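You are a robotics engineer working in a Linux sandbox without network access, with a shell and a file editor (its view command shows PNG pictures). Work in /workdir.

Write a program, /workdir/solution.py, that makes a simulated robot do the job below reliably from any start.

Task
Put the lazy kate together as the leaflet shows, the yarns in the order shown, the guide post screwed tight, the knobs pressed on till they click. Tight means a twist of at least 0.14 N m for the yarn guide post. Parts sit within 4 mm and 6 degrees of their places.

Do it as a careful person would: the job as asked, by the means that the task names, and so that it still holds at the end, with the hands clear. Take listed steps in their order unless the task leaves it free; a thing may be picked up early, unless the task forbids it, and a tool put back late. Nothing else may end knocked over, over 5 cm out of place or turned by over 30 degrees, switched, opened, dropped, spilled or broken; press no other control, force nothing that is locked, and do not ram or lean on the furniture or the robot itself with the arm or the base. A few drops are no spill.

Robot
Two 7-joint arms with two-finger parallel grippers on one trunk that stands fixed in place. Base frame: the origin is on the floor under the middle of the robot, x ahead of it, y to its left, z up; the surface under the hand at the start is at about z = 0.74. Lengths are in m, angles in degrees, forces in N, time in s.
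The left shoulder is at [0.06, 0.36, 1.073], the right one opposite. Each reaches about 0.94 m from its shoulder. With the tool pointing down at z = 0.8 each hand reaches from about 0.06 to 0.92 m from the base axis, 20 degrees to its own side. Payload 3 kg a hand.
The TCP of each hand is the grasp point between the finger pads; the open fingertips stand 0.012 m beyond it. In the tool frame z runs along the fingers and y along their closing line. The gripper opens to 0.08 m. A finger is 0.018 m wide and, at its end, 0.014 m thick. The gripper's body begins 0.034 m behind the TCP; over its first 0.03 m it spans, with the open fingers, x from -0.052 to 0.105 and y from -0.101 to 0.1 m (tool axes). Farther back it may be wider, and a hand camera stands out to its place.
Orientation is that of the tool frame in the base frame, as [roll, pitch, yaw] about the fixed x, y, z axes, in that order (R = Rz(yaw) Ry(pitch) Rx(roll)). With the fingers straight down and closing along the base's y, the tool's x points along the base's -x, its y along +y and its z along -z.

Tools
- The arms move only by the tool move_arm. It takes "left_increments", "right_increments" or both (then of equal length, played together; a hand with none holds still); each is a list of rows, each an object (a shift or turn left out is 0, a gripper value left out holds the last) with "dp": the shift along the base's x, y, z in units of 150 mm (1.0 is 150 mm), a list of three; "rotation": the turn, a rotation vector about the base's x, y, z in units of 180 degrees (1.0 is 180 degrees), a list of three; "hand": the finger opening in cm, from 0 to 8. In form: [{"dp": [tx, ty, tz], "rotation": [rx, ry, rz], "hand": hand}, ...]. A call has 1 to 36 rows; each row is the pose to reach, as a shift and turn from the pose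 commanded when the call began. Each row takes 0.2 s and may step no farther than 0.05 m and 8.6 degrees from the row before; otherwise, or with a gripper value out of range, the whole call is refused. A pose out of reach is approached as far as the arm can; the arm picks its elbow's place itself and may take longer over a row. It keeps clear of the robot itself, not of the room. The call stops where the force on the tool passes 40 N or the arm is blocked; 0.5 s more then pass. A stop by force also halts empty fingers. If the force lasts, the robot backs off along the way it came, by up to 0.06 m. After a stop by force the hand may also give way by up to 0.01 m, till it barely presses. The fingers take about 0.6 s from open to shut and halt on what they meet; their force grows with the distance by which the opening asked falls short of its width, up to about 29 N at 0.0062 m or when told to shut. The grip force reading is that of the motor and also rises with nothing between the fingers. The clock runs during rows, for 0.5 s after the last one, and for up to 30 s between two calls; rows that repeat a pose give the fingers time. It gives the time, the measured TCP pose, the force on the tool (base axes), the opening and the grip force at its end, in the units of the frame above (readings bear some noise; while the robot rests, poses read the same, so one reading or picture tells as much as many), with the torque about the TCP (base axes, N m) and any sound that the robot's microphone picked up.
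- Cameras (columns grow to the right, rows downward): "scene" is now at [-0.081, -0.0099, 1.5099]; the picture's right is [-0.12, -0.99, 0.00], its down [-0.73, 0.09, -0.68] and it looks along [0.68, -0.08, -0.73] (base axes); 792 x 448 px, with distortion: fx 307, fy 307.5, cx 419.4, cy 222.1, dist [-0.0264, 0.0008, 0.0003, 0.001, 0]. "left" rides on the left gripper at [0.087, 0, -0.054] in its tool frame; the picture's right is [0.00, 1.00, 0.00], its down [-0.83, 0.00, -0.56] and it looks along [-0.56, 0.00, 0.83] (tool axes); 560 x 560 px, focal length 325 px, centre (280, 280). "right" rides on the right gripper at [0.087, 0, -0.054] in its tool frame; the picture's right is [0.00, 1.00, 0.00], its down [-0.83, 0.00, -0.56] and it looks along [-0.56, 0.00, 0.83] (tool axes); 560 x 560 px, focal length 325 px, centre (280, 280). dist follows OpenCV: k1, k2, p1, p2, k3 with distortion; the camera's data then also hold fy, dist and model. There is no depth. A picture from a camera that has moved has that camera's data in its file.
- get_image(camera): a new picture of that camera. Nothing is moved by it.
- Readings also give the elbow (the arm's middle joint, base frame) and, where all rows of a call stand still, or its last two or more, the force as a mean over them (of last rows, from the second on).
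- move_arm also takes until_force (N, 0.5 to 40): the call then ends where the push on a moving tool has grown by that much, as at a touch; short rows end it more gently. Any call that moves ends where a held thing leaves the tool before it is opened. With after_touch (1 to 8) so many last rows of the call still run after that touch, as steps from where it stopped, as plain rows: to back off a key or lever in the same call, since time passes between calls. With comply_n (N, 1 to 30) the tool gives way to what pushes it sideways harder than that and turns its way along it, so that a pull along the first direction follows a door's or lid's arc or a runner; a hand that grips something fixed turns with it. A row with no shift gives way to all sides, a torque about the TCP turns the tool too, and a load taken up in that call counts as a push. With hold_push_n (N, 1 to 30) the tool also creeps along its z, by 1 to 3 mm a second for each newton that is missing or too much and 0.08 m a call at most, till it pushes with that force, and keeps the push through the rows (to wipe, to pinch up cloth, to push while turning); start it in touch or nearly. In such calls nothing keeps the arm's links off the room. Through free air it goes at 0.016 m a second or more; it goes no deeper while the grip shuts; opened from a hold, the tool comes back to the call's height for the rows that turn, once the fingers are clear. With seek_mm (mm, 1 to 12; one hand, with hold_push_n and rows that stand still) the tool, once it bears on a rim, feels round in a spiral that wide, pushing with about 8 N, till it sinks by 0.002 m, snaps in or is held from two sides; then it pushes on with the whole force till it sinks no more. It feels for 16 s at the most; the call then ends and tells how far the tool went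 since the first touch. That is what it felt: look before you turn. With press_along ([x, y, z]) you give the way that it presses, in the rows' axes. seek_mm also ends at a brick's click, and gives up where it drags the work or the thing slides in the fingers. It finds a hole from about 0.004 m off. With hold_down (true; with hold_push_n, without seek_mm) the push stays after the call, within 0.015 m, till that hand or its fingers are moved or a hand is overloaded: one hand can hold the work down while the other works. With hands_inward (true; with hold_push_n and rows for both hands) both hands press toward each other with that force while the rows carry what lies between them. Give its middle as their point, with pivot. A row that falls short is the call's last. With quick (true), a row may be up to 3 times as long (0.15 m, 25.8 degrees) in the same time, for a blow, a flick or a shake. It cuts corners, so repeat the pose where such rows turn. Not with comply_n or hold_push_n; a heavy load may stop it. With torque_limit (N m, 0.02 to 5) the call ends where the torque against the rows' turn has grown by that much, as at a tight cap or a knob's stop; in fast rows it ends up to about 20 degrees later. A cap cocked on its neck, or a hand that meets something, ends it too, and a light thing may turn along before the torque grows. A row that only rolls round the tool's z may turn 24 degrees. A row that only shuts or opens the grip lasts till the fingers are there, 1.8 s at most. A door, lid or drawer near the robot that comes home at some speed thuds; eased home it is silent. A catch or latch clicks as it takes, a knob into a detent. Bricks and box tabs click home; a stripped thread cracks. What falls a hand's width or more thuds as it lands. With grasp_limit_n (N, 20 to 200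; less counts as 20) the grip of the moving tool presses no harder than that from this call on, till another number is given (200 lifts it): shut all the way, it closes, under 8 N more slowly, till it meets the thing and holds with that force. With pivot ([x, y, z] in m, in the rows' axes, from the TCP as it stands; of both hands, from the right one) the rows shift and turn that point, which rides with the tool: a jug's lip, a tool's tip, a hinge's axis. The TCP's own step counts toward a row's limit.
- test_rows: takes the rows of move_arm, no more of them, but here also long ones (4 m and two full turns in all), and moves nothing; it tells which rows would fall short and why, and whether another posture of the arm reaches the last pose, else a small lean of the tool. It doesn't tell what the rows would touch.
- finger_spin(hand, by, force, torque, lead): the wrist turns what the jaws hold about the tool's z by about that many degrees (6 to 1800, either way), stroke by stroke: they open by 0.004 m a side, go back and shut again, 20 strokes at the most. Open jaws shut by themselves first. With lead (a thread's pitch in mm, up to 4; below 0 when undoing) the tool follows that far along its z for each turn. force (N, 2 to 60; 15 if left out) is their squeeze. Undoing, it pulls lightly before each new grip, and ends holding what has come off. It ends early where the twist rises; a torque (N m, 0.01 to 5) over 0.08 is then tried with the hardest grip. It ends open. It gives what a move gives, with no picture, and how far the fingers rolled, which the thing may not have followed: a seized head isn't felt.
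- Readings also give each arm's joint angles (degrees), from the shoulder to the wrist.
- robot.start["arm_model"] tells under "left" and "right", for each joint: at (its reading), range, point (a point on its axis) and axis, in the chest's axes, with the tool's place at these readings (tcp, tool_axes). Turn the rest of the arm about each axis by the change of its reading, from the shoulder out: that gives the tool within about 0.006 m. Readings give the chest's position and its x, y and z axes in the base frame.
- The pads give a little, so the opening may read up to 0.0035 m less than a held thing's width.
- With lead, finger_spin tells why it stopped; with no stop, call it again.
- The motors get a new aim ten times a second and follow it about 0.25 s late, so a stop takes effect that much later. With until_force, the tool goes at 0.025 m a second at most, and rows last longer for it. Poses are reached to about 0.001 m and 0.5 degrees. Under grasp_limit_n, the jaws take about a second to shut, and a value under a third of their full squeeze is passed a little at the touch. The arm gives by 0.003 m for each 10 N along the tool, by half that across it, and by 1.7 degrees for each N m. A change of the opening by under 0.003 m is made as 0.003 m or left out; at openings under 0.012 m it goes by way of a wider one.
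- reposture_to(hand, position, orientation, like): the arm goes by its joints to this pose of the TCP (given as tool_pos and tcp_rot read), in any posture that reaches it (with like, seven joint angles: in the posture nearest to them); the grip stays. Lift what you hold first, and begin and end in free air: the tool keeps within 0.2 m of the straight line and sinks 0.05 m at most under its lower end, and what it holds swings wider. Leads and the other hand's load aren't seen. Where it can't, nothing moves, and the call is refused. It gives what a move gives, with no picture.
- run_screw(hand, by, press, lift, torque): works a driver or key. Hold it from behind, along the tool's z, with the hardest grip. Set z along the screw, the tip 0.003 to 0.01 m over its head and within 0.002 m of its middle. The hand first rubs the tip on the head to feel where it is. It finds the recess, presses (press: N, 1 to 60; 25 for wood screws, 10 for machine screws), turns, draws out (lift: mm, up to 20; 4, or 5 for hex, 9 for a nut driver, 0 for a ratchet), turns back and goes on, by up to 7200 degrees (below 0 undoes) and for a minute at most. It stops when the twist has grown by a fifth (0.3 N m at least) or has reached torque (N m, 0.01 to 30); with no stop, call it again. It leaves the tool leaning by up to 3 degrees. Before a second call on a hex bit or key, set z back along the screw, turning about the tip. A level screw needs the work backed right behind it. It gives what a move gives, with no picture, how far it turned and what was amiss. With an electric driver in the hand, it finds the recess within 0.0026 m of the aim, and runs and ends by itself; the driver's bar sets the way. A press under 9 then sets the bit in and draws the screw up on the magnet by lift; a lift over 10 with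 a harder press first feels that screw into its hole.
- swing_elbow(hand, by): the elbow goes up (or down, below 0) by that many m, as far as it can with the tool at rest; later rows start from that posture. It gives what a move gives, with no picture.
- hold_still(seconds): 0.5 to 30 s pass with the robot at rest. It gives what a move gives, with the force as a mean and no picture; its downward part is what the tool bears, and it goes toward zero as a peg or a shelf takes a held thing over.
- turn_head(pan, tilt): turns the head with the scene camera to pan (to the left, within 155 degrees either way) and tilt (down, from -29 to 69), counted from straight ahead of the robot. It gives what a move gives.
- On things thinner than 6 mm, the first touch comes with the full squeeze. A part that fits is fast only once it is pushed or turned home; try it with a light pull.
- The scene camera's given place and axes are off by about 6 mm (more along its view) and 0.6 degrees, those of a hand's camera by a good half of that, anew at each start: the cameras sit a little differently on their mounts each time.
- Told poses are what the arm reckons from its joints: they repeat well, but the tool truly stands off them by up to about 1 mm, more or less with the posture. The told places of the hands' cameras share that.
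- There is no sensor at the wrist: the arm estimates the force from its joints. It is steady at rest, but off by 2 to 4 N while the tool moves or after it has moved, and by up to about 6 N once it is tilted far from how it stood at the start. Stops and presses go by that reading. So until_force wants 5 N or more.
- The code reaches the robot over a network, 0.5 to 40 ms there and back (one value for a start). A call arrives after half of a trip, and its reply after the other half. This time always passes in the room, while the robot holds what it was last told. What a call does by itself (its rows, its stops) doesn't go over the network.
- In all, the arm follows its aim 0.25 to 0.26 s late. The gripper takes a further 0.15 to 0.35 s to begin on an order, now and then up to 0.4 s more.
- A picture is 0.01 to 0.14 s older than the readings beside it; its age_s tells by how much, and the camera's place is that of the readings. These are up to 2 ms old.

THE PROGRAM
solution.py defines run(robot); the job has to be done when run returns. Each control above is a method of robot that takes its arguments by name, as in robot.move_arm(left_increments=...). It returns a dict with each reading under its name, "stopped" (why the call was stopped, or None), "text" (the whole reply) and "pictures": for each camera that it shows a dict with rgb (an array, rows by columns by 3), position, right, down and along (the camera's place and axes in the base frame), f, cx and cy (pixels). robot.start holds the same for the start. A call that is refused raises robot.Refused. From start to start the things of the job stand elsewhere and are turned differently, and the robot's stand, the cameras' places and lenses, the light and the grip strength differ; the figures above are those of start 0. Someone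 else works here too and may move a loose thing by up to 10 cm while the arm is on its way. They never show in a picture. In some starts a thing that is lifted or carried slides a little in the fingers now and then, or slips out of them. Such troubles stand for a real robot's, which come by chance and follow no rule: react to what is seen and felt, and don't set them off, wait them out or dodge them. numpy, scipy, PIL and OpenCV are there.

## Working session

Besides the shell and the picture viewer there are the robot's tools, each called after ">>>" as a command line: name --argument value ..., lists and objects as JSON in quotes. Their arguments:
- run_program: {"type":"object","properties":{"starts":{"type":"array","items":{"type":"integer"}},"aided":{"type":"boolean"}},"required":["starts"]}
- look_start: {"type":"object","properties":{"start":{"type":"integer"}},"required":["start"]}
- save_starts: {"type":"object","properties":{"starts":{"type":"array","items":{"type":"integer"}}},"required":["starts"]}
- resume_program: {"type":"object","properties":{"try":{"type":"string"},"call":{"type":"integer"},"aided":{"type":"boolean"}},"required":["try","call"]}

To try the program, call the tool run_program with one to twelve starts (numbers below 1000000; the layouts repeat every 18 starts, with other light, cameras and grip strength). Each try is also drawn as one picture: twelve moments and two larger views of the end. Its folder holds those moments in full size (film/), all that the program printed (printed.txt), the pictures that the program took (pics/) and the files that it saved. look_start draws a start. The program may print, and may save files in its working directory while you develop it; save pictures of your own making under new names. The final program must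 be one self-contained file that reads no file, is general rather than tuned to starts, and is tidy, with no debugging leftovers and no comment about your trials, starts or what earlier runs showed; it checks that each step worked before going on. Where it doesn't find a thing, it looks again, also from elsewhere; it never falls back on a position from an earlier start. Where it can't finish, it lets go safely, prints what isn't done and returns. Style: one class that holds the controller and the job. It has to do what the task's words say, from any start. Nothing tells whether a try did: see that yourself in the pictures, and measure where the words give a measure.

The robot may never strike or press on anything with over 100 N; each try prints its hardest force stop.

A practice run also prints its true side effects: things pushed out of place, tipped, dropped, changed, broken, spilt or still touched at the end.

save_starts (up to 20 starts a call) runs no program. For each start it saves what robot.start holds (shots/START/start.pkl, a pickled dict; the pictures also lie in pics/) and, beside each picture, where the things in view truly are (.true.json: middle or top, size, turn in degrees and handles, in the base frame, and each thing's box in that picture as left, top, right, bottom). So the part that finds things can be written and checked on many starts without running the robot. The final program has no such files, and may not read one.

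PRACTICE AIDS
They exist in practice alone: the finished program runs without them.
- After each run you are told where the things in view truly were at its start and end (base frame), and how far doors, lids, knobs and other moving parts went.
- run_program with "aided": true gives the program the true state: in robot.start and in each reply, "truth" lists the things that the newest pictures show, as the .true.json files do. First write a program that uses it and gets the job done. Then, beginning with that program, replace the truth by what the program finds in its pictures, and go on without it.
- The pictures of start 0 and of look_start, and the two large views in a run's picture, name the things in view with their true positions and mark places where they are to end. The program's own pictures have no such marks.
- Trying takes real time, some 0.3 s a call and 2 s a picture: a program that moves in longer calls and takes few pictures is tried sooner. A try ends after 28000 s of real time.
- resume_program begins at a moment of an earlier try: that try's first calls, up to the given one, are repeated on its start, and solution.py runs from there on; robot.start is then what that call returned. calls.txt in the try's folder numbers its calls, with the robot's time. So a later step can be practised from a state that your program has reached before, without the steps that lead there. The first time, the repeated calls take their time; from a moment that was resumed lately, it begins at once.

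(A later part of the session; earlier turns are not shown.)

```bash
cd /workdir && ls && wc -l src/*.py && cat dev/build.sh && cat dev/debug.py && cat dev/c1.py
```

```text
dev
pics
runs
shots
solution.py
src
start0
  112 src/a_head.py
  228 src/b_geom.py
  161 src/c_view.py
  386 src/d_find.py
  479 src/e_plan.py
  655 src/f_job.py
 2021 total
#!/bin/sh
cd /workdir; if [ "$1" = final ]; then cat src/*.py > solution.py; else cat src/*.py dev/debug.py $1 > solution.py; fi; python3 -c "import ast;ast.parse(open('solution.py').read())"; wc -l solution.py


# ======== dev only
import pickle, time, traceback
def _r(v,n=1): return np.round(np.asarray(v,float),n).tolist()
TN={'guide post':'guide post','spindle':'spindle','cork pad':'cork','bobbin':'bobbin','knob':'knob'}
def install(A,save=True):
    A.n=0; A.truth=[]; A.known={}; A.inhand=''; A.clock=0; A.t0=time.time()
    def log(*a): print(f'[{A.clock:.0f}|{A.n}]',*a)
    A.log=log
    def err(shape,p,R=None):
        c=[t for t in A.truth if TN[shape.name] in t['name']]
        if not c: return ''
        t=min(c,key=lambda t:np.linalg.norm(np.array(t['centre'])-p)); q=p+(R[:,2]*0.010 if shape is POST and R is not None else 0)
        return f"err{_r((q-t['centre'])*1000)} T{t['tilt']}"
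    def ds(p): return f"{p.shape.name} {_r(p.p,4)} ax{_r(p.R[:,2],2)} s{getattr(p,'score',0):.2f}/{getattr(p,'colour',0):.2f} y{p.yarn} {err(p.shape,p.p,p.R)}"
    def wrap(name,after=None,before=None):
        f=getattr(A,name)
        def g(*a,**k):
            if before: before(*a,**k)
            r=f(*a,**k)
            if after: after(r,*a,**k)
            return r
        setattr(A,name,g)
    def wrapg(name,after):
        f=globals()[name]; f=getattr(f,'orig',f)
        def g(*a,**k):
            r=f(*a,**k); after(r,*a,**k); return r
        g.orig=f; globals()[name]=g
    def rd(reply):
        A.clock=reply.get('clock',A.clock)
        if reply.get('truth') and reply.get('pictures'):
            t=reply['truth']; A.truth=t.get('things',t) if isinstance(t,dict) else t
            H=A.holder()
            for x in A.truth:
                c=np.array(x['centre'])
                if H and TN[H.held.shape.name] in x['name'] and np.linalg.norm(c-H.tool.p)<.055 and np.linalg.norm(c-compose(H.tool,H.held).p)<.04:
                    A.inhand=f"TRUE{_r(to_local(H.tool,c)*1000)} T{x['tilt']}"; continue
                K=A.known.setdefault(x['name'],[])
                if not any(np.linalg.norm(c-k)<.003 for k in K):
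                    if len(K)>=(3 if any(w in x['name'] for w in('spindle','cork','knob')) else 1) and not (A.base and any(np.linalg.norm(c-to_world(A.base,s.middle))<.017 and TN[s.shape.name] in x['name'] for s in A.filled())):
                        log('  TRUTH moved',x['name'],x['centre'],'T',x['tilt'],'yaw',x['yaw'])
                    K.append(c)
        if reply.get('pictures'): A.pic=reply['pictures']
        ex=[l[:170] for l in reply['text'].split('\n') if l.startswith(('heard','stopped')) or 'seek' in l or 'rolled' in l or 'sank' in l]
        if ex or reply.get('stopped'):
            h=[h for h in A.hands if not h.parked][0]
            log('   !',[e[:110] for e in ex] or str(reply.get('stopped'))[:150],_r(h.tool.p,4),'F',_r(h.force),'gap',h.gap)
    wrap('take_readings',lambda r,reply:rd(reply))
    def sv(v,hand):
        A.n+=1; v.n=A.n
        if save:
            pic=dict(A.pic[hand.name]); pic['rgb']=cv2.imencode('.jpg',np.ascontiguousarray(pic['rgb']),[1,97,cv2.IMWRITE_JPEG_SAMPLING_FACTOR,cv2.IMWRITE_JPEG_SAMPLING_FACTOR_444])[1]
            pk=lambda p:p and dict(shape=p.shape.name,p=p.p,R=p.R,yarn=p.yarn)
            pr=lambda p:p and (p.p,p.R)
            pickle.dump(dict(pic=pic,mount=hand.mount,white=hand.white,tool=pr(hand.tool),gap=hand.gap,hand=hand.name,held=pk(hand.held),truth=A.truth,base=pr(A.base),board=pr(A.board),leaflet=pr(A.leaflet),parts=[pk(p) for p in A.scene().parts] if A.base else [],yarns=A.yarns),open(f'v{A.n:03d}.pk','wb'))
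    wrap('look',sv)
    wrap('find_base',lambda r,h:log('base',_r(A.base.p,4),f'{heading(A.base.R[:,0]):.1f} s{A.base.score:.2f}'))
    wrapg('calibrate',lambda r,v,*a:log('cal',len(v),_r(r[0]*1000),_r(r[1].p,4),f'rms {r[2]:.2f}'))
    wrap('find_board',lambda r,h:log('board',_r(A.board.p,4),_r(heading(A.board.R[:,0]))))
    wrap('read_leaflet',lambda r,h:log('leaflet',_r(A.leaflet.p,3),_r(A.yarns,2)))
    wrapg('spot_parts',lambda r,*a:[log('  spot',ds(p)) for p in r])
    wrapg('refit_part',lambda r,p,v,*a:log('  refit',len(v),ds(r[0]),f'lead {r[1]:.2f}'))
    wrap('inspect',lambda r,h,p:r.shape is BOBBIN and log('  yarn',r.yarn))
    def fh(r,held,views):
        w=compose(views[-1].tool,r); d=turn_between(held,r)
        log('  held',f's{r.score:.2f}',_r(r.p*1000),'d',_r((r.p-held.p)*1000),f'slant {slant_of(r):.1f} (was {slant_of(held):.1f}) roll {np.degrees(r.R[1,2]):.1f}',err(r.shape,w.p,w.R),A.inhand)
    wrapg('fit_held',fh)
    wrapg('fit_tip',lambda r,v,b,s:log('  tip',_r((r[0]-to_world(b,s.mouth))*1000),f's{r[1]:.2f}'))
    def ff(r,v,e,s,g):
        if g<0.002: log('  base',_r((r.p-s.p)*1000),f'{heading(r.R[:,0]):.2f} s{r.score:.2f} n{r.count}')
    wrapg('fit_flat',ff)
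    def lw(r,h,w,step,f): log('  lower: left',_r((h.tool.p-w[-1].p)*1000),'F',_r(h.force),'att',_r(angles_of(h,h.tool),0),h.name,f'el{elbow_lean(h):.0f}')
    wrap('lower',lw)
    wrap('reachable',lambda r,h,w:r or log('  unreachable',h.name,[(_r(x.p,3),_r(angles_of(h,x),0)) for x in w[-2:]]))
    wrap('pick_up',lambda r,h,p,s:log('PICKED',p.shape.name,h.name,'gap',h.gap))
    wrap('set_down',lambda r,h,p:log('SET DOWN',ds(A.loose[-1])))
    wrap('press',lambda r,h,m:log('  pressed',A.fastened,_r(h.tool.p,4),_r(h.force)))
    wrap('examine',lambda r,h,s:log('  exam',r and (ds(r),_r((to_local(A.base,r.p)-s.middle)*1000))))
    wrap('tighten',lambda r,h,p:log('  tightened',A.fastened))
    def cl(r,c,**k):
        if c=='swing_elbow':
            h=[h for h in A.hands if h.name==k['hand']][0]; log('  elbow',h.name,f'{A.lean:.0f}->{elbow_lean(h):.0f}',_r(h.elbow,2),r[h.name+'_joint angles'],r['stopped'])
    def clb(c,**k):
        if c=='swing_elbow': A.lean=elbow_lean([h for h in A.hands if h.name==k['hand']][0])
    wrap('call',cl,clb)
    wrap('secure',lambda r,s:s.shape is POST and log('  post truth',[(t['centre'],t['yaw']) for t in A.truth if 'post' in t['name']]))
    wrap('lose_part',None,lambda h:log('LOST',h.held.shape.name,_r(h.tool.p,3),'gap',h.gap))
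    wrapg('fit_eyelet',lambda r,p,v:None)
def chaos(A,plan,seed):
    rng=np.random.default_rng(seed); go=A.go; st=dict(armed=False)
    pu=A.pick_up
    def pick(h,p,s):
        pu(h,p,s); st['armed']=plan.get(p.shape.name,0)>0 and (s.name,) not in st
        if st['armed']: st[(s.name,)]=1
    def g(hand,wps,step,gap=None):
        if hand.held and st['armed'] and step==CARRY_STEP:
            st['armed']=False; plan[hand.held.shape.name]-=1
            path=path_through(hand,wps,step); path=path[:max(1,int(len(path)*rng.uniform(.15,1)))]
            for i in range(0,len(path),20): A.play(hand,rows_for(hand,path[i:i+20]))
            A.log('CHAOS drop',hand.held.shape.name,_r(hand.tool.p,3))
            A.grip(hand,hand.held.shape.width+.008); A.robot.hold_still(seconds=1)
            if hand.held.shape is SPINDLE and rng.random()<.8: A.play(hand,rows_for(hand,[shifted(hand.tool,UP*.025*k) for k in(1,2)]))
            A.grip(hand,0)
        go(hand,wps,step,gap)
    A.go=g; A.pick_up=pick
CHAOS={}; UPTO=13
def run(robot):
    A=KateAssembler(robot); install(A); del SEATS[UPTO:]
    if CHAOS: chaos(A,dict(CHAOS),int(abs(robot.start['right_tool_pos'][0])*1e4))
    lines=[]; pr=print; last=['']
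    def p2(*a,**k):
        s=' '.join(map(str,a)); pr(*a,**k)
        if s.startswith(('Setback','Giving','Not done','The lazy','The hands')) and s!=last[0]: lines.append(f'{A.clock:.0f}:'+s[:70].replace('Setback: ','')); last[0]=s
    globals()['print']=p2
    try: A.assemble()
    except Exception: traceback.print_exc(file=__import__('sys').stdout); lines.append(traceback.format_exc()[-300:])
    globals()['print']=pr
    print(' '*2600); print('; '.join(lines)[-900:])
    print('clock',A.clock,'pics',A.n,'real',round(time.time()-A.t0))
CHAOS={'guide post':1,'cork pad':1,'bobbin':1,'knob':3}; UPTO=13
```

```bash
cd /workdir && cat src/a_head.py src/b_geom.py src/c_view.py
```

```text
"""Assemble a lazy kate: guide post, spindles, cork pads, yarn bobbins and end knobs.

Each hand camera is calibrated on the brass bushes of the base. All loose parts are solids of
revolution, and are measured by fitting their outlines to the edges in the pictures, on the table
as well as in the fingers. Lengths are in m and angles in degrees unless a name says otherwise.
"""
from itertools import chain, combinations, islice, product
from types import SimpleNamespace as Record

import cv2
import numpy as np
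from scipy.ndimage import maximum_filter
from scipy.optimize import least_squares
from scipy.spatial import KDTree
from scipy.spatial.transform import Rotation

MM = 0.001
UP = np.array([0.0, 0.0, 1.0])
TABLE_Z = 0.74

# ---------------------------------------------------------------------------- the kit
# Base, board and leaflet have their origins in the middle of their faces. x leads away from the
# stud, away from the robot and up the page; y leads to the left.
BASE_HALF = np.array([70.0, 150.0]) * MM
BASE_HEIGHT = 29.5 * MM
BUSHES = np.array([[22.0, 95.0, 0.0], [22.0, 0.0, 0.0], [22.0, -95.0, 0.0]]) * MM
BUSH_RADIUS = 9 * MM
BUSH_DEPTH = 22 * MM
STUD = np.array([-48.0, 0.0, 0.0]) * MM
BOARD_HALF = np.array([155.0, 400.0]) * MM
BOARD_HEIGHT = 8 * MM
RACK_HALF = np.array([18.0, 80.0]) * MM
RACK_SLOTS = np.array([[90.0, 215.0, 26.0], [90.0, 270.0, 26.0], [90.0, 325.0, 26.0]]) * MM
LEAFLET_HALF = np.array([150.0, 210.0]) * MM
LEAFLET_SLOPE = 60.0
LEAFLET_YARNS = np.array([[-66.0, -29.0, 0.0], [-71.0, -52.5, 0.0], [-76.0, -76.0, 0.0]]) * MM
EYELET = Record(height=65.5 * MM, radius=7.8 * MM, wire=1.3 * MM)
THREAD_OVERRUN = 14.0       # how far past whole turns the post goes, from its first thread to tight


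def solid(name, profile, length, width, grip, **facts):
    """A kind of part, from the (radius, height) corners of its outline, listed from its foot.

    length is from foot to top, width is what the fingers span, and grip is the height at which
    they take it from the top and from the side; all are given in mm. rests are the ways its axis
    may point at rest. tone is its colour (see tone_at) on the (radius, height) rings in skin.
    crease is the least bend of its outline that shows as an edge, and slant is how far from its
    axis the fingers may point while it is put in its place. sure is the score of an outline from
    which on it is hardly ever mistaken.
    """
    corners = np.array(profile, float) * MM
    run = np.roll(corners, -1, axis=0) - corners
    normals = np.c_[run[:, 1], -run[:, 0]] / np.linalg.norm(run, axis=1)[:, None]
    cell = 0.25 * MM
    size = np.ceil(corners.max(axis=0) / cell).astype(int) + 1
    section = np.zeros((size[1], size[0]), np.uint8)
    cv2.fillPoly(section, [np.round(corners / cell).astype(np.int32)], 1)
    return Record(name=name, corners=corners, normals=normals, section=section, cell=cell,
                  radius=corners[:, 0].max(), height=corners[:, 1].max(), length=length * MM,
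                  width=width * MM, grip=np.array(grip) * MM, **facts)


def leaning(lean, step, span=360):
    """Directions that lean so far from the vertical, in steps round the compass."""
    a, b = np.radians(lean), np.radians(np.arange(0, span, step))
    return list(np.c_[np.sin(a) * np.cos(b), np.sin(a) * np.sin(b), np.full(len(b), np.cos(a))])


POST = solid("guide post",
             [(3, 0), (13.8, 0), (13.8, 7.8), (9.2, 13.8), (9.2, 19.6), (13, 25.6), (13, 49.8),
              (8.4, 55), (0, 55), (0, 12), (3, 12)],
             length=55, width=26, grip=(44, 37), count=1, reversible=False, slant=15, crease=60,
             rests=[UP] + leaning(90, 12), sure=0.57, tone=(0.21, 0.36),
             skin=[(14.3, 4), (9.7, 17), (13.5, 30), (13.5, 45), (7, 55.5)])
SPINDLE = solid("spindle",
                [(0, 0), (4, 0), (5, 1), (5, 115), (3.4, 116), (2.7, 116), (2.7, 122.5),
                 (3.6, 124.6), (2.2, 127), (0, 127)],
                length=127, width=10, grip=(100, 85), count=3, reversible=False, slant=87,
                crease=60, rests=[UP], sure=0.36, tone=None, skin=[])
PAD = solid("cork pad", [(5.6, 0), (20.8, 0), (20.8, 7.5), (5.6, 7.5)],
            length=9, width=42, grip=(13, 9), count=3, reversible=True, slant=35, crease=60,
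            rests=[UP] + leaning(18, 90), sure=0.48, tone=(0.28, 0.41),
            skin=[(14, -0.5), (14, 8)])
BOBBIN = solid("bobbin",
               [(5.5, 0), (28, 0), (28, 7.3), (23.9, 7.3), (23.9, 70.4), (28, 70.4), (28, 77.7),
                (5.5, 77.7)],
               length=80, width=56, grip=(73, 75), count=3, reversible=True, slant=35, crease=60,
               rests=[UP] + leaning(13, 90) + leaning(90, 12, 180), sure=0.42, tone=(0.20, 0.34),
               skin=[(17, -0.5), (28.5, 3.6), (28.5, 74), (17, 78.2)])
KNOB = solid("knob",
             [(4, 0), (8.9, 0), (12.2, 2.8), (12.2, 13.8), (10.75, 18), (8.4, 20.5), (4.4, 22.2),
              (0, 22.2), (0, 13), (4, 13)],
             length=22.3, width=24.5, grip=(13.5, 10.5), count=3, reversible=False, slant=87,
             crease=30, rests=[UP, -UP] + leaning(90, 45), sure=0.44, tone=(0.25, 0.84),
             skin=[(7, -0.5), (12.7, 8), (7, 21.7)])


def seat(shape, name, index, place, foot, mouth, entry):
    """A part's place on the base.

    foot is the height in mm of its foot there, mouth that at which its foot meets the stud, bush
    or spindle, and entry is how far past the mouth it is sure to be on its way home.
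    """
    return Record(shape=shape, name=name, index=index, entry=entry * MM, travel=(mouth - foot) * MM,
                  middle=place + UP * (foot * MM + shape.length / 2), mouth=place + UP * mouth * MM)


SEATS = [seat(POST, "guide post", None, STUD, 0, 14, 6)] + [
    seat(shape, f"{side} {shape.name}", index, BUSHES[index], *heights)
    for shape, heights in ((SPINDLE, (-22, 0, 8)), (PAD, (0, 105, 18)), (BOBBIN, (9, 105, 30)),
                           (KNOB, (94, 105, 3)))
    for index, side in ((2, "right"), (1, "middle"), (0, "left"))]


# ---------------------------------------------------------------------------- geometry
def unit(v):
    return v / np.maximum(np.linalg.norm(v, axis=-1, keepdims=True), 1e-12)


def turn(axis, degrees):
    """The rotation about the x, y or z axis."""
    i = "xyz".index(axis)
    j, k = (i + 1) % 3, (i + 2) % 3
    axes = np.eye(3)
    axes[j, j] = axes[k, k] = np.cos(np.radians(degrees))
    axes[k, j], axes[j, k] = np.sin(np.radians(degrees)), -np.sin(np.radians(degrees))
    return axes


def turn_between(a, b):
    """The rotation vector in degrees that takes the axes of pose a to those of pose b."""
    return Rotation.from_matrix(b.R @ a.R.T).as_rotvec(degrees=True)


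def angle_between(a, b):
    return np.degrees(np.arccos(np.clip(unit(a) @ unit(b), -1.0, 1.0)))


def turn_onto(a, b):
    """The shortest rotation that takes direction a to direction b."""
    about = np.cross(a, b)
    if np.linalg.norm(about) < 1e-9:
        about = np.cross(a, [0.6, 0.8, 0.0] if abs(a[2]) > 0.5 else UP)
    return Rotation.from_rotvec(unit(about) * angle_between(a, b), degrees=True).as_matrix()


def heading(v):
    return np.degrees(np.arctan2(v[1], v[0]))


def pose(position, axes=None):
    return Record(p=np.array(position, float), R=np.eye(3) if axes is None else np.array(axes))


def to_world(frame, points):
    return frame.p + np.asarray(points) @ frame.R.T


def to_local(frame, points):
    return (np.asarray(points) - frame.p) @ frame.R


def compose(frame, inner):
    return pose(to_world(frame, inner.p), frame.R @ inner.R)


def relative(frame, outer):
    return pose(to_local(frame, outer.p), frame.R.T @ outer.R)


def shifted(frame, by):
    return pose(frame.p + by, frame.R)


def placed(shape, frame, yarn=None, **facts):
    """A part of some kind at a pose; the pose is that of its middle, with z along its axis."""
    return Record(shape=shape, p=frame.p, R=frame.R, yarn=yarn, **facts)


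def circle(radius, height, count):
    """Points of a level circle about the z axis, and its tangents there."""
    a = np.arange(count) * 2 * np.pi / count
    return (np.c_[radius * np.cos(a), radius * np.sin(a), np.full(count, height)],
            np.c_[-np.sin(a), np.cos(a), np.zeros(count)])


def segment(a, b, spacing):
    """Points along a straight edge, and its tangents there."""
    a, b = np.asarray(a, float), np.asarray(b, float)
    count = max(1, round(np.linalg.norm(b - a) / spacing))
    return a + np.outer((np.arange(count) + 0.5) / count, b - a), np.tile(unit(b - a), (count, 1))


def rectangle(half, spacing):
    corners = np.array([[1, 1, 0], [-1, 1, 0], [-1, -1, 0], [1, -1, 0]]) * np.r_[half, 0.0]
    return joined([segment(corners[i - 1], corners[i], spacing) for i in range(4)])


def joined(edges):
    return np.vstack([e[0] for e in edges]), np.vstack([e[1] for e in edges])


def moved(edges, by):
    return edges[0] + by, edges[1]


def base_edges(spacing):
    rings = [moved(circle(BUSH_RADIUS, 0.0, round(0.2 / spacing)), bush) for bush in BUSHES]
    return joined(rings + [moved(rectangle(BASE_HALF, spacing), -0.7 * MM * UP)])


def board_edges(spacing):
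    return joined([rectangle(BOARD_HALF, spacing),
                   moved(rectangle(RACK_HALF, spacing / 2), RACK_SLOTS[1])])


def leaflet_edges(spacing):
    rules = [((-0.14, y, 0), (0.122, y, 0)) for y in (-0.1, 0.0, 0.1)]
    rules += [((x, -0.2, 0), (x, 0.2, 0)) for x in (-0.009, 0.122)]
    return joined([rectangle(LEAFLET_HALF, spacing)] + [segment(*r, 2 * spacing) for r in rules])


def inside(shape, points):
    """Which points, given from the middle of a solid, lie within it."""
    r = np.round(np.hypot(points[..., 0], points[..., 1]) / shape.cell).astype(int)
    h = np.round((points[..., 2] + shape.height / 2) / shape.cell).astype(int)
    rows, columns = shape.section.shape
    return (h >= 0) & (h < rows) & (r < columns) & (shape.section[h % rows, r % columns] > 0)


def unhidden(shape, points, eye):
    """Which points on a solid are not hidden from the eye by the solid itself."""
    steps = np.arange(1.5 * MM, max(shape.height, 2 * shape.radius), 1.5 * MM)
    rays = points[:, None] + unit(eye - points)[:, None] * steps[:, None]
    return ~inside(shape, rays).any(axis=1)


def outline(shape, eye, spacing=2 * MM):
    """The silhouette and the sharp rims of a solid as seen from the eye, all from its middle.

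    A spindle looks alike all along, so its ends are given more points than its sides.
    """
    spacing, on_sides = (spacing / 3, 1.5 * spacing) if shape is SPINDLE else (spacing, spacing)
    corners = shape.corners - [0.0, shape.height / 2]
    distance, bearing = np.hypot(eye[0], eye[1]), np.arctan2(eye[1], eye[0])
    points, tangents, outward = [], [], []
    for i, (r, h) in enumerate(corners):
        before, after = shape.normals[i - 1], shape.normals[i]
        if r > 0:
            ring, along = circle(r, h, max(12, round(2 * np.pi * r / spacing)))
            radial = ring * [1, 1, 0] / r
            sight = np.c_[((eye - ring) * radial).sum(axis=1), np.full(len(ring), eye[2] - h)]
            faces = np.c_[sight @ before > 0, sight @ after > 0]
            convex = before[0] * after[1] - before[1] * after[0] > 0
            sharp = before @ after < np.cos(np.radians(shape.crease))
            keep = (faces.all(axis=1) & sharp) | (faces.any(axis=1) & ~faces.all(axis=1) & convex)
            mean = unit(before + after)
            points.append(ring[keep])
            tangents.append(along[keep])
            outward.append((radial * mean[0] + UP * mean[1])[keep])
        r2, h2 = corners[(i + 1) % len(corners)]
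        if after[0] > 0.05 and r + r2 > 0:
            cosine = (r - after[1] * (eye[2] - h) / after[0]) / max(distance, 1e-9)
            for side in (-1, 1) if abs(cosine) < 1 else ():
                a = bearing + side * np.arccos(cosine)
                radial = np.array([np.cos(a), np.sin(a), 0.0])
                line, along = segment(radial * r + UP * h, radial * r2 + UP * h2,
                                      on_sides if h2 - h > 20 * MM else spacing)
                points.append(line)
                tangents.append(along)
                outward.append(np.tile(radial * after[0] + UP * after[1], (len(line), 1)))
    points, tangents, outward = np.vstack(points), np.vstack(tangents), np.vstack(outward)
    keep = unhidden(shape, points + outward * 0.5 * MM, eye)
    return points[keep], tangents[keep]


def facing(shape, rings, eye):
    """Points on these (radius, height) rings of a solid, given in mm, that the eye sees well."""
    points = np.vstack([circle(r * MM, h * MM - shape.height / 2, 10)[0] for r, h in rings])
    sight = unit(eye - points)
    return points[unhidden(shape, points, eye) & inside(shape, points - 1.5 * MM * sight)]


def eyelet_outline(eye):
    """The silhouette of the post's eyelet, which lies in the post's plane y = 0."""
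    ring, along = (e @ turn("x", 90) for e in circle(EYELET.radius, 0.0, 32))
    ring = ring + UP * (EYELET.height - POST.length / 2)
    across = EYELET.wire * unit(np.cross(along, eye - ring))
    return joined([(ring + across, along), (ring - across, along)])


def surface(part):
    """Points spread over the outside of a part."""
    shape = part.shape
    heights = np.linspace(0.0, shape.height, int(shape.height / (6 * MM)) + 2)
    rows = shape.section[np.minimum(np.round(heights / shape.cell).astype(int), len(shape.section) - 1)]
    radii = (rows * np.arange(rows.shape[1])).max(axis=1) * shape.cell
    rings = [(r, (h / shape.height - 0.5) * shape.length) for r, h in zip(radii, heights)]
    if shape is POST:
        rings += [(r * MM, EYELET.height - shape.length / 2 + h * MM) for r, h in ((9, 0), (4, 9))]
    return to_world(part, np.vstack([circle(r, h, 6 + int(r / MM))[0] for r, h in rings]))


def drop_of(shape, axis):
    """How far a solid reaches below its middle when its axis points this way."""
    r, h = (shape.corners - [0.0, shape.height / 2]).T
    return np.max(r * np.hypot(axis[0], axis[1]) - h * axis[2] * shape.length / shape.height)


def at_rest(axis):
    """The upright or level direction that is nearest to an axis."""
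    return unit(axis * ([0, 0, 1] if abs(axis[2]) > 0.7 else [1, 1, 0]))


def floor_under(slabs, points):
    """The height of the table, or of the highest of these (frame, half size) tops, under points."""
    floor = np.full(np.shape(points)[:-1], TABLE_Z)
    for frame, half in slabs:
        over = (np.abs(to_local(frame, points)[..., :2]) < half).all(axis=-1)
        floor = np.where(over, np.maximum(floor, frame.p[2]), floor)
    return floor


def hand_boxes(gap):
    """The hand as boxes (low corner, high corner) in the tool frame; the fingers come first."""
    g = gap / 2 / MM
    boxes = [[(-9, g, -9), (9, g + 15, 12)], [(-9, -g - 15, -9), (9, -g, 12)],
             [(-12, g + 7, -36), (12, g + 28, -6)], [(-12, -g - 28, -36), (12, -g - 7, -6)],
             [(-23, -102, -60), (23, 102, -34.5)],      # palm
             [(-32, -104, -110), (32, 104, -60)],       # body
             [(-53, -21, -81), (-23, 21, -42)],         # block on the body's back
             [(70, -18, -82), (108, 18, -47)],          # camera
             [(20, -10, -100), (80, 10, -62)],          # its bracket
             [(-75, -75, -150), (75, 75, -112)],        # flange and cable
             [(-60, -60, -290), (60, 60, -150)]]        # wrist
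    return np.array(boxes) * MM


def box_corners(boxes):
    return np.where(list(product((False, True), repeat=3)), boxes[:, 1:], boxes[:, :1])


# ---------------------------------------------------------------------------- pictures
def remounted(told, mount):
    """A camera's pose, corrected by a shift and a rotation vector in its own axes."""
    return pose(to_world(told, mount[:3]), told.R @ Rotation.from_rotvec(mount[3:]).as_matrix())


def make_view(picture, mount):
    """A picture with its camera, and its gradients of brightness and of colour."""
    u, _, vt = np.linalg.svd(np.c_[picture["right"], picture["down"], picture["along"]])
    told = pose(picture["position"], u @ vt)
    rgb = np.asarray(picture["rgb"], np.float32)
    smooth = cv2.GaussianBlur(rgb, (0, 0), 0.8)
    grey = smooth.mean(axis=2)
    logs = np.log(cv2.GaussianBlur(rgb, (0, 0), 1.1) + 12.0)
    channels = np.dstack([grey, logs[..., 0] - logs[..., 1], logs[..., 1] - logs[..., 2]])
    gain = np.dstack([1.0 / (cv2.GaussianBlur(grey, (0, 0), 4.0) + 20.0),
                      np.full_like(grey, 2.0), np.full_like(grey, 1.5)])
    gx, gy = (cv2.Sobel(channels, cv2.CV_32F, *d, ksize=3, scale=0.125) * gain
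              for d in ((1, 0), (0, 1)))
    return Record(told=told, camera=remounted(told, mount), f=picture["f"], rgb=smooth,
                  centre=np.array([picture["cx"], picture["cy"]]), gx=gx, gy=gy,
                  free=np.ones(grey.shape, np.float32), maps=None, white=np.zeros(2))


def project(view, points, camera=None):
    local = to_local(camera or view.camera, points)
    return local[..., :2] / np.maximum(local[..., 2:], 1e-4) * view.f + view.centre


def on_level(view, pixels, z):
    """The points at some height that show at these pixels."""
    rays = np.c_[(pixels - view.centre) / view.f, np.ones(len(pixels))] @ view.camera.R.T
    return view.camera.p + rays * (z - view.camera.p[2]) / np.minimum(rays[:, 2:], -1e-3)


def sample(image, pixels, outside=0.0):
    """Bilinear samples of an image at an array of pixels."""
    flat = pixels.reshape(-1, 2).astype(np.float32)
    padded = np.zeros((-(-max(len(flat), 1) // 1024) * 1024, 2), np.float32)
    padded[:len(flat)] = flat
    values = cv2.remap(image, padded.reshape(-1, 1024, 2), None, cv2.INTER_LINEAR,
                       borderValue=(outside,) * 4)
    return values.reshape(len(padded), -1)[:len(flat)].reshape(pixels.shape[:-1] + image.shape[2:])


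def in_sight(view, points):
    """Which points fall within the picture and clear of the hand."""
    return sample(view.free, project(view, points)) > 0.99


def image_edges(view, points, tangents):
    """Pixels and unit normals of edges in the picture."""
    pixels = project(view, points)
    along = unit(project(view, points + 0.2 * MM * tangents) - pixels)
    return pixels, np.stack([along[..., 1], -along[..., 0]], axis=-1)


def edge_strength(view, pixels, normals):
    """How well the picture shows an edge with these normals at these pixels, from 0 to 1."""
    gx, gy = sample(view.gx, pixels), sample(view.gy, pixels)
    across = ((gx * normals[..., :1] + gy * normals[..., 1:]) ** 2).sum(axis=-1)
    along = (gx * gx + gy * gy).sum(axis=-1) - across
    size = np.sqrt(np.maximum(across - 2.0 * along, 0.0))
    return size / (size + 0.035)


def fit_edges(edges_of, start, views, slack, reaches=(5.0, 3.0, 2.0, 1.5, 1.5), prior=None,
              floor=-np.inf):
    """Move a model until its edges lie on those of the pictures.

    edges_of(eye) gives the model's edges in its own frame. slack is how far it may be expected to
    be from the prior pose: along, then about, the columns of slack's frame (m and degrees).
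    Edges lower than floor are taken as hidden.
    """
    prior = prior or start
    now = pose(start.p, start.R)
    frame, spread = slack
    both = np.kron(np.eye(2), frame)
    stiffness = both @ np.diag(np.r_[spread[:3], np.radians(spread[3:])] ** -2.0) @ both.T
    for reach in reaches:
        rows, gaps, weights = [np.zeros((0, 6))], [np.zeros(0)], [np.zeros(0)]
        for view in views:
            points, tangents = edges_of(to_local(now, view.camera.p))
            points, tangents = to_world(now, points), tangents @ now.R.T
            seen = in_sight(view, points) & (points[:, 2] > floor)
            points, tangents = points[seen], tangents[seen]
            pixels, normals = image_edges(view, points, tangents)
            offsets = np.arange(-1.6 * reach - 0.5, 1.6 * reach + 0.6, 0.5)
            strength = edge_strength(view, pixels[:, None] + offsets[:, None] * normals[:, None],
                                     normals[:, None])
            left, middle, right = strength[:, :-2], strength[:, 1:-1], strength[:, 2:]
            merit = middle * np.exp(-0.5 * (offsets[1:-1] / reach) ** 2)
            merit[(middle < left) | (middle < right)] = 0.0
            best = (np.arange(len(points)), merit.argmax(axis=1))
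            bend = np.maximum(2 * middle[best] - left[best] - right[best], 1e-6)
            gaps.append(offsets[1:-1][best[1]]
                        + np.clip(0.25 * (right[best] - left[best]) / bend, -0.25, 0.25))
            weights.append(np.where(merit[best] > 0, middle[best], 0.0) ** 2)
            local = to_local(view.camera, points)
            pull = np.c_[normals, -(normals * local[:, :2]).sum(axis=1) / local[:, 2]]
            pull = pull @ view.camera.R.T * view.f / local[:, 2:]
            rows.append(np.c_[pull, np.cross(points - now.p, pull)])
        rows, gaps, weights = np.vstack(rows), np.concatenate(gaps), np.concatenate(weights)
        astray = np.r_[now.p - prior.p, Rotation.from_matrix(now.R @ prior.R.T).as_rotvec()]
        step = np.zeros(6)
        for scale in np.geomspace(reach, max(0.6, reach / 3), 4):
            trust = weights / (1 + ((gaps - rows @ step) / scale) ** 2) ** 2
            step = np.linalg.solve(rows.T * trust @ rows + stiffness,
                                   rows.T @ (trust * gaps) - stiffness @ astray)
        now = pose(now.p + step[:3], Rotation.from_rotvec(step[3:]).as_matrix() @ now.R)
    now.count = len(gaps)
    agreement = np.sqrt(weights) * np.exp(-0.5 * ((gaps - rows @ step) / 0.7) ** 2)
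    now.score = agreement.sum() / max(len(gaps), 15)
    return now


def level_grid(middle, half, z, cell):
    """A grid of points on a level plane: rows run along x, columns along y."""
    xs, ys = (np.arange(m - h, m + h, cell) for m, h in zip(middle[:2], half))
    return np.dstack(np.meshgrid(xs, ys, [z], indexing="ij"))


def peaks(score, floor, size, most):
    """Indices of the highest local maxima of a map."""
    found = np.argwhere((score == maximum_filter(score, size)) & (score > floor))
    return [tuple(i) for i in found[np.argsort(-score[tuple(found.T)])][:most]]


def calibrate(views, pixels, base):
    """The camera's correction and the base's pose that explain the bushes in several views."""
    def misses(x):
        bushes = to_world(pose(x[6:9], turn("z", x[9])), BUSHES)
        errors = [project(view, bushes, remounted(view.told, x[:6])) - seen
                  for view, seen in zip(views, pixels)]
        return np.r_[np.ravel(errors), 0.2 * x[:3] / (4 * MM), 0.2 * x[3:6] / np.radians(0.5)]

    start = np.r_[np.zeros(6), base.p, heading(base.R[:, 0])]
    fit = least_squares(misses, start, loss="soft_l1", f_scale=0.5, x_scale=[MM] * 9 + [1.0])
    return fit.x[:6], pose(fit.x[6:9], turn("z", fit.x[9])), np.sqrt(np.mean(fit.fun ** 2))


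def mask_out(view, points, margin=5):
    """Mark the picture of a convex thing as hidden."""
    hull = cv2.convexHull(np.clip(project(view, points), -5000, 5000).round().astype(np.int32))
    cv2.fillConvexPoly(view.free, hull, 0.0)
    cv2.polylines(view.free, [hull], True, 0.0, margin)


def carried(hand, view):
    """The part in a hand, if there is one, where it was when a picture was taken."""
    return [placed(hand.held.shape, compose(view.tool, hand.held))] if hand.held else []


def hiding(view, parts):
    """A copy of a view in which these parts are marked as hidden."""
    view = Record(**{**vars(view), "free": view.free.copy()})
    for part in parts:
        mask_out(view, surface(part), 3)
    return view
```

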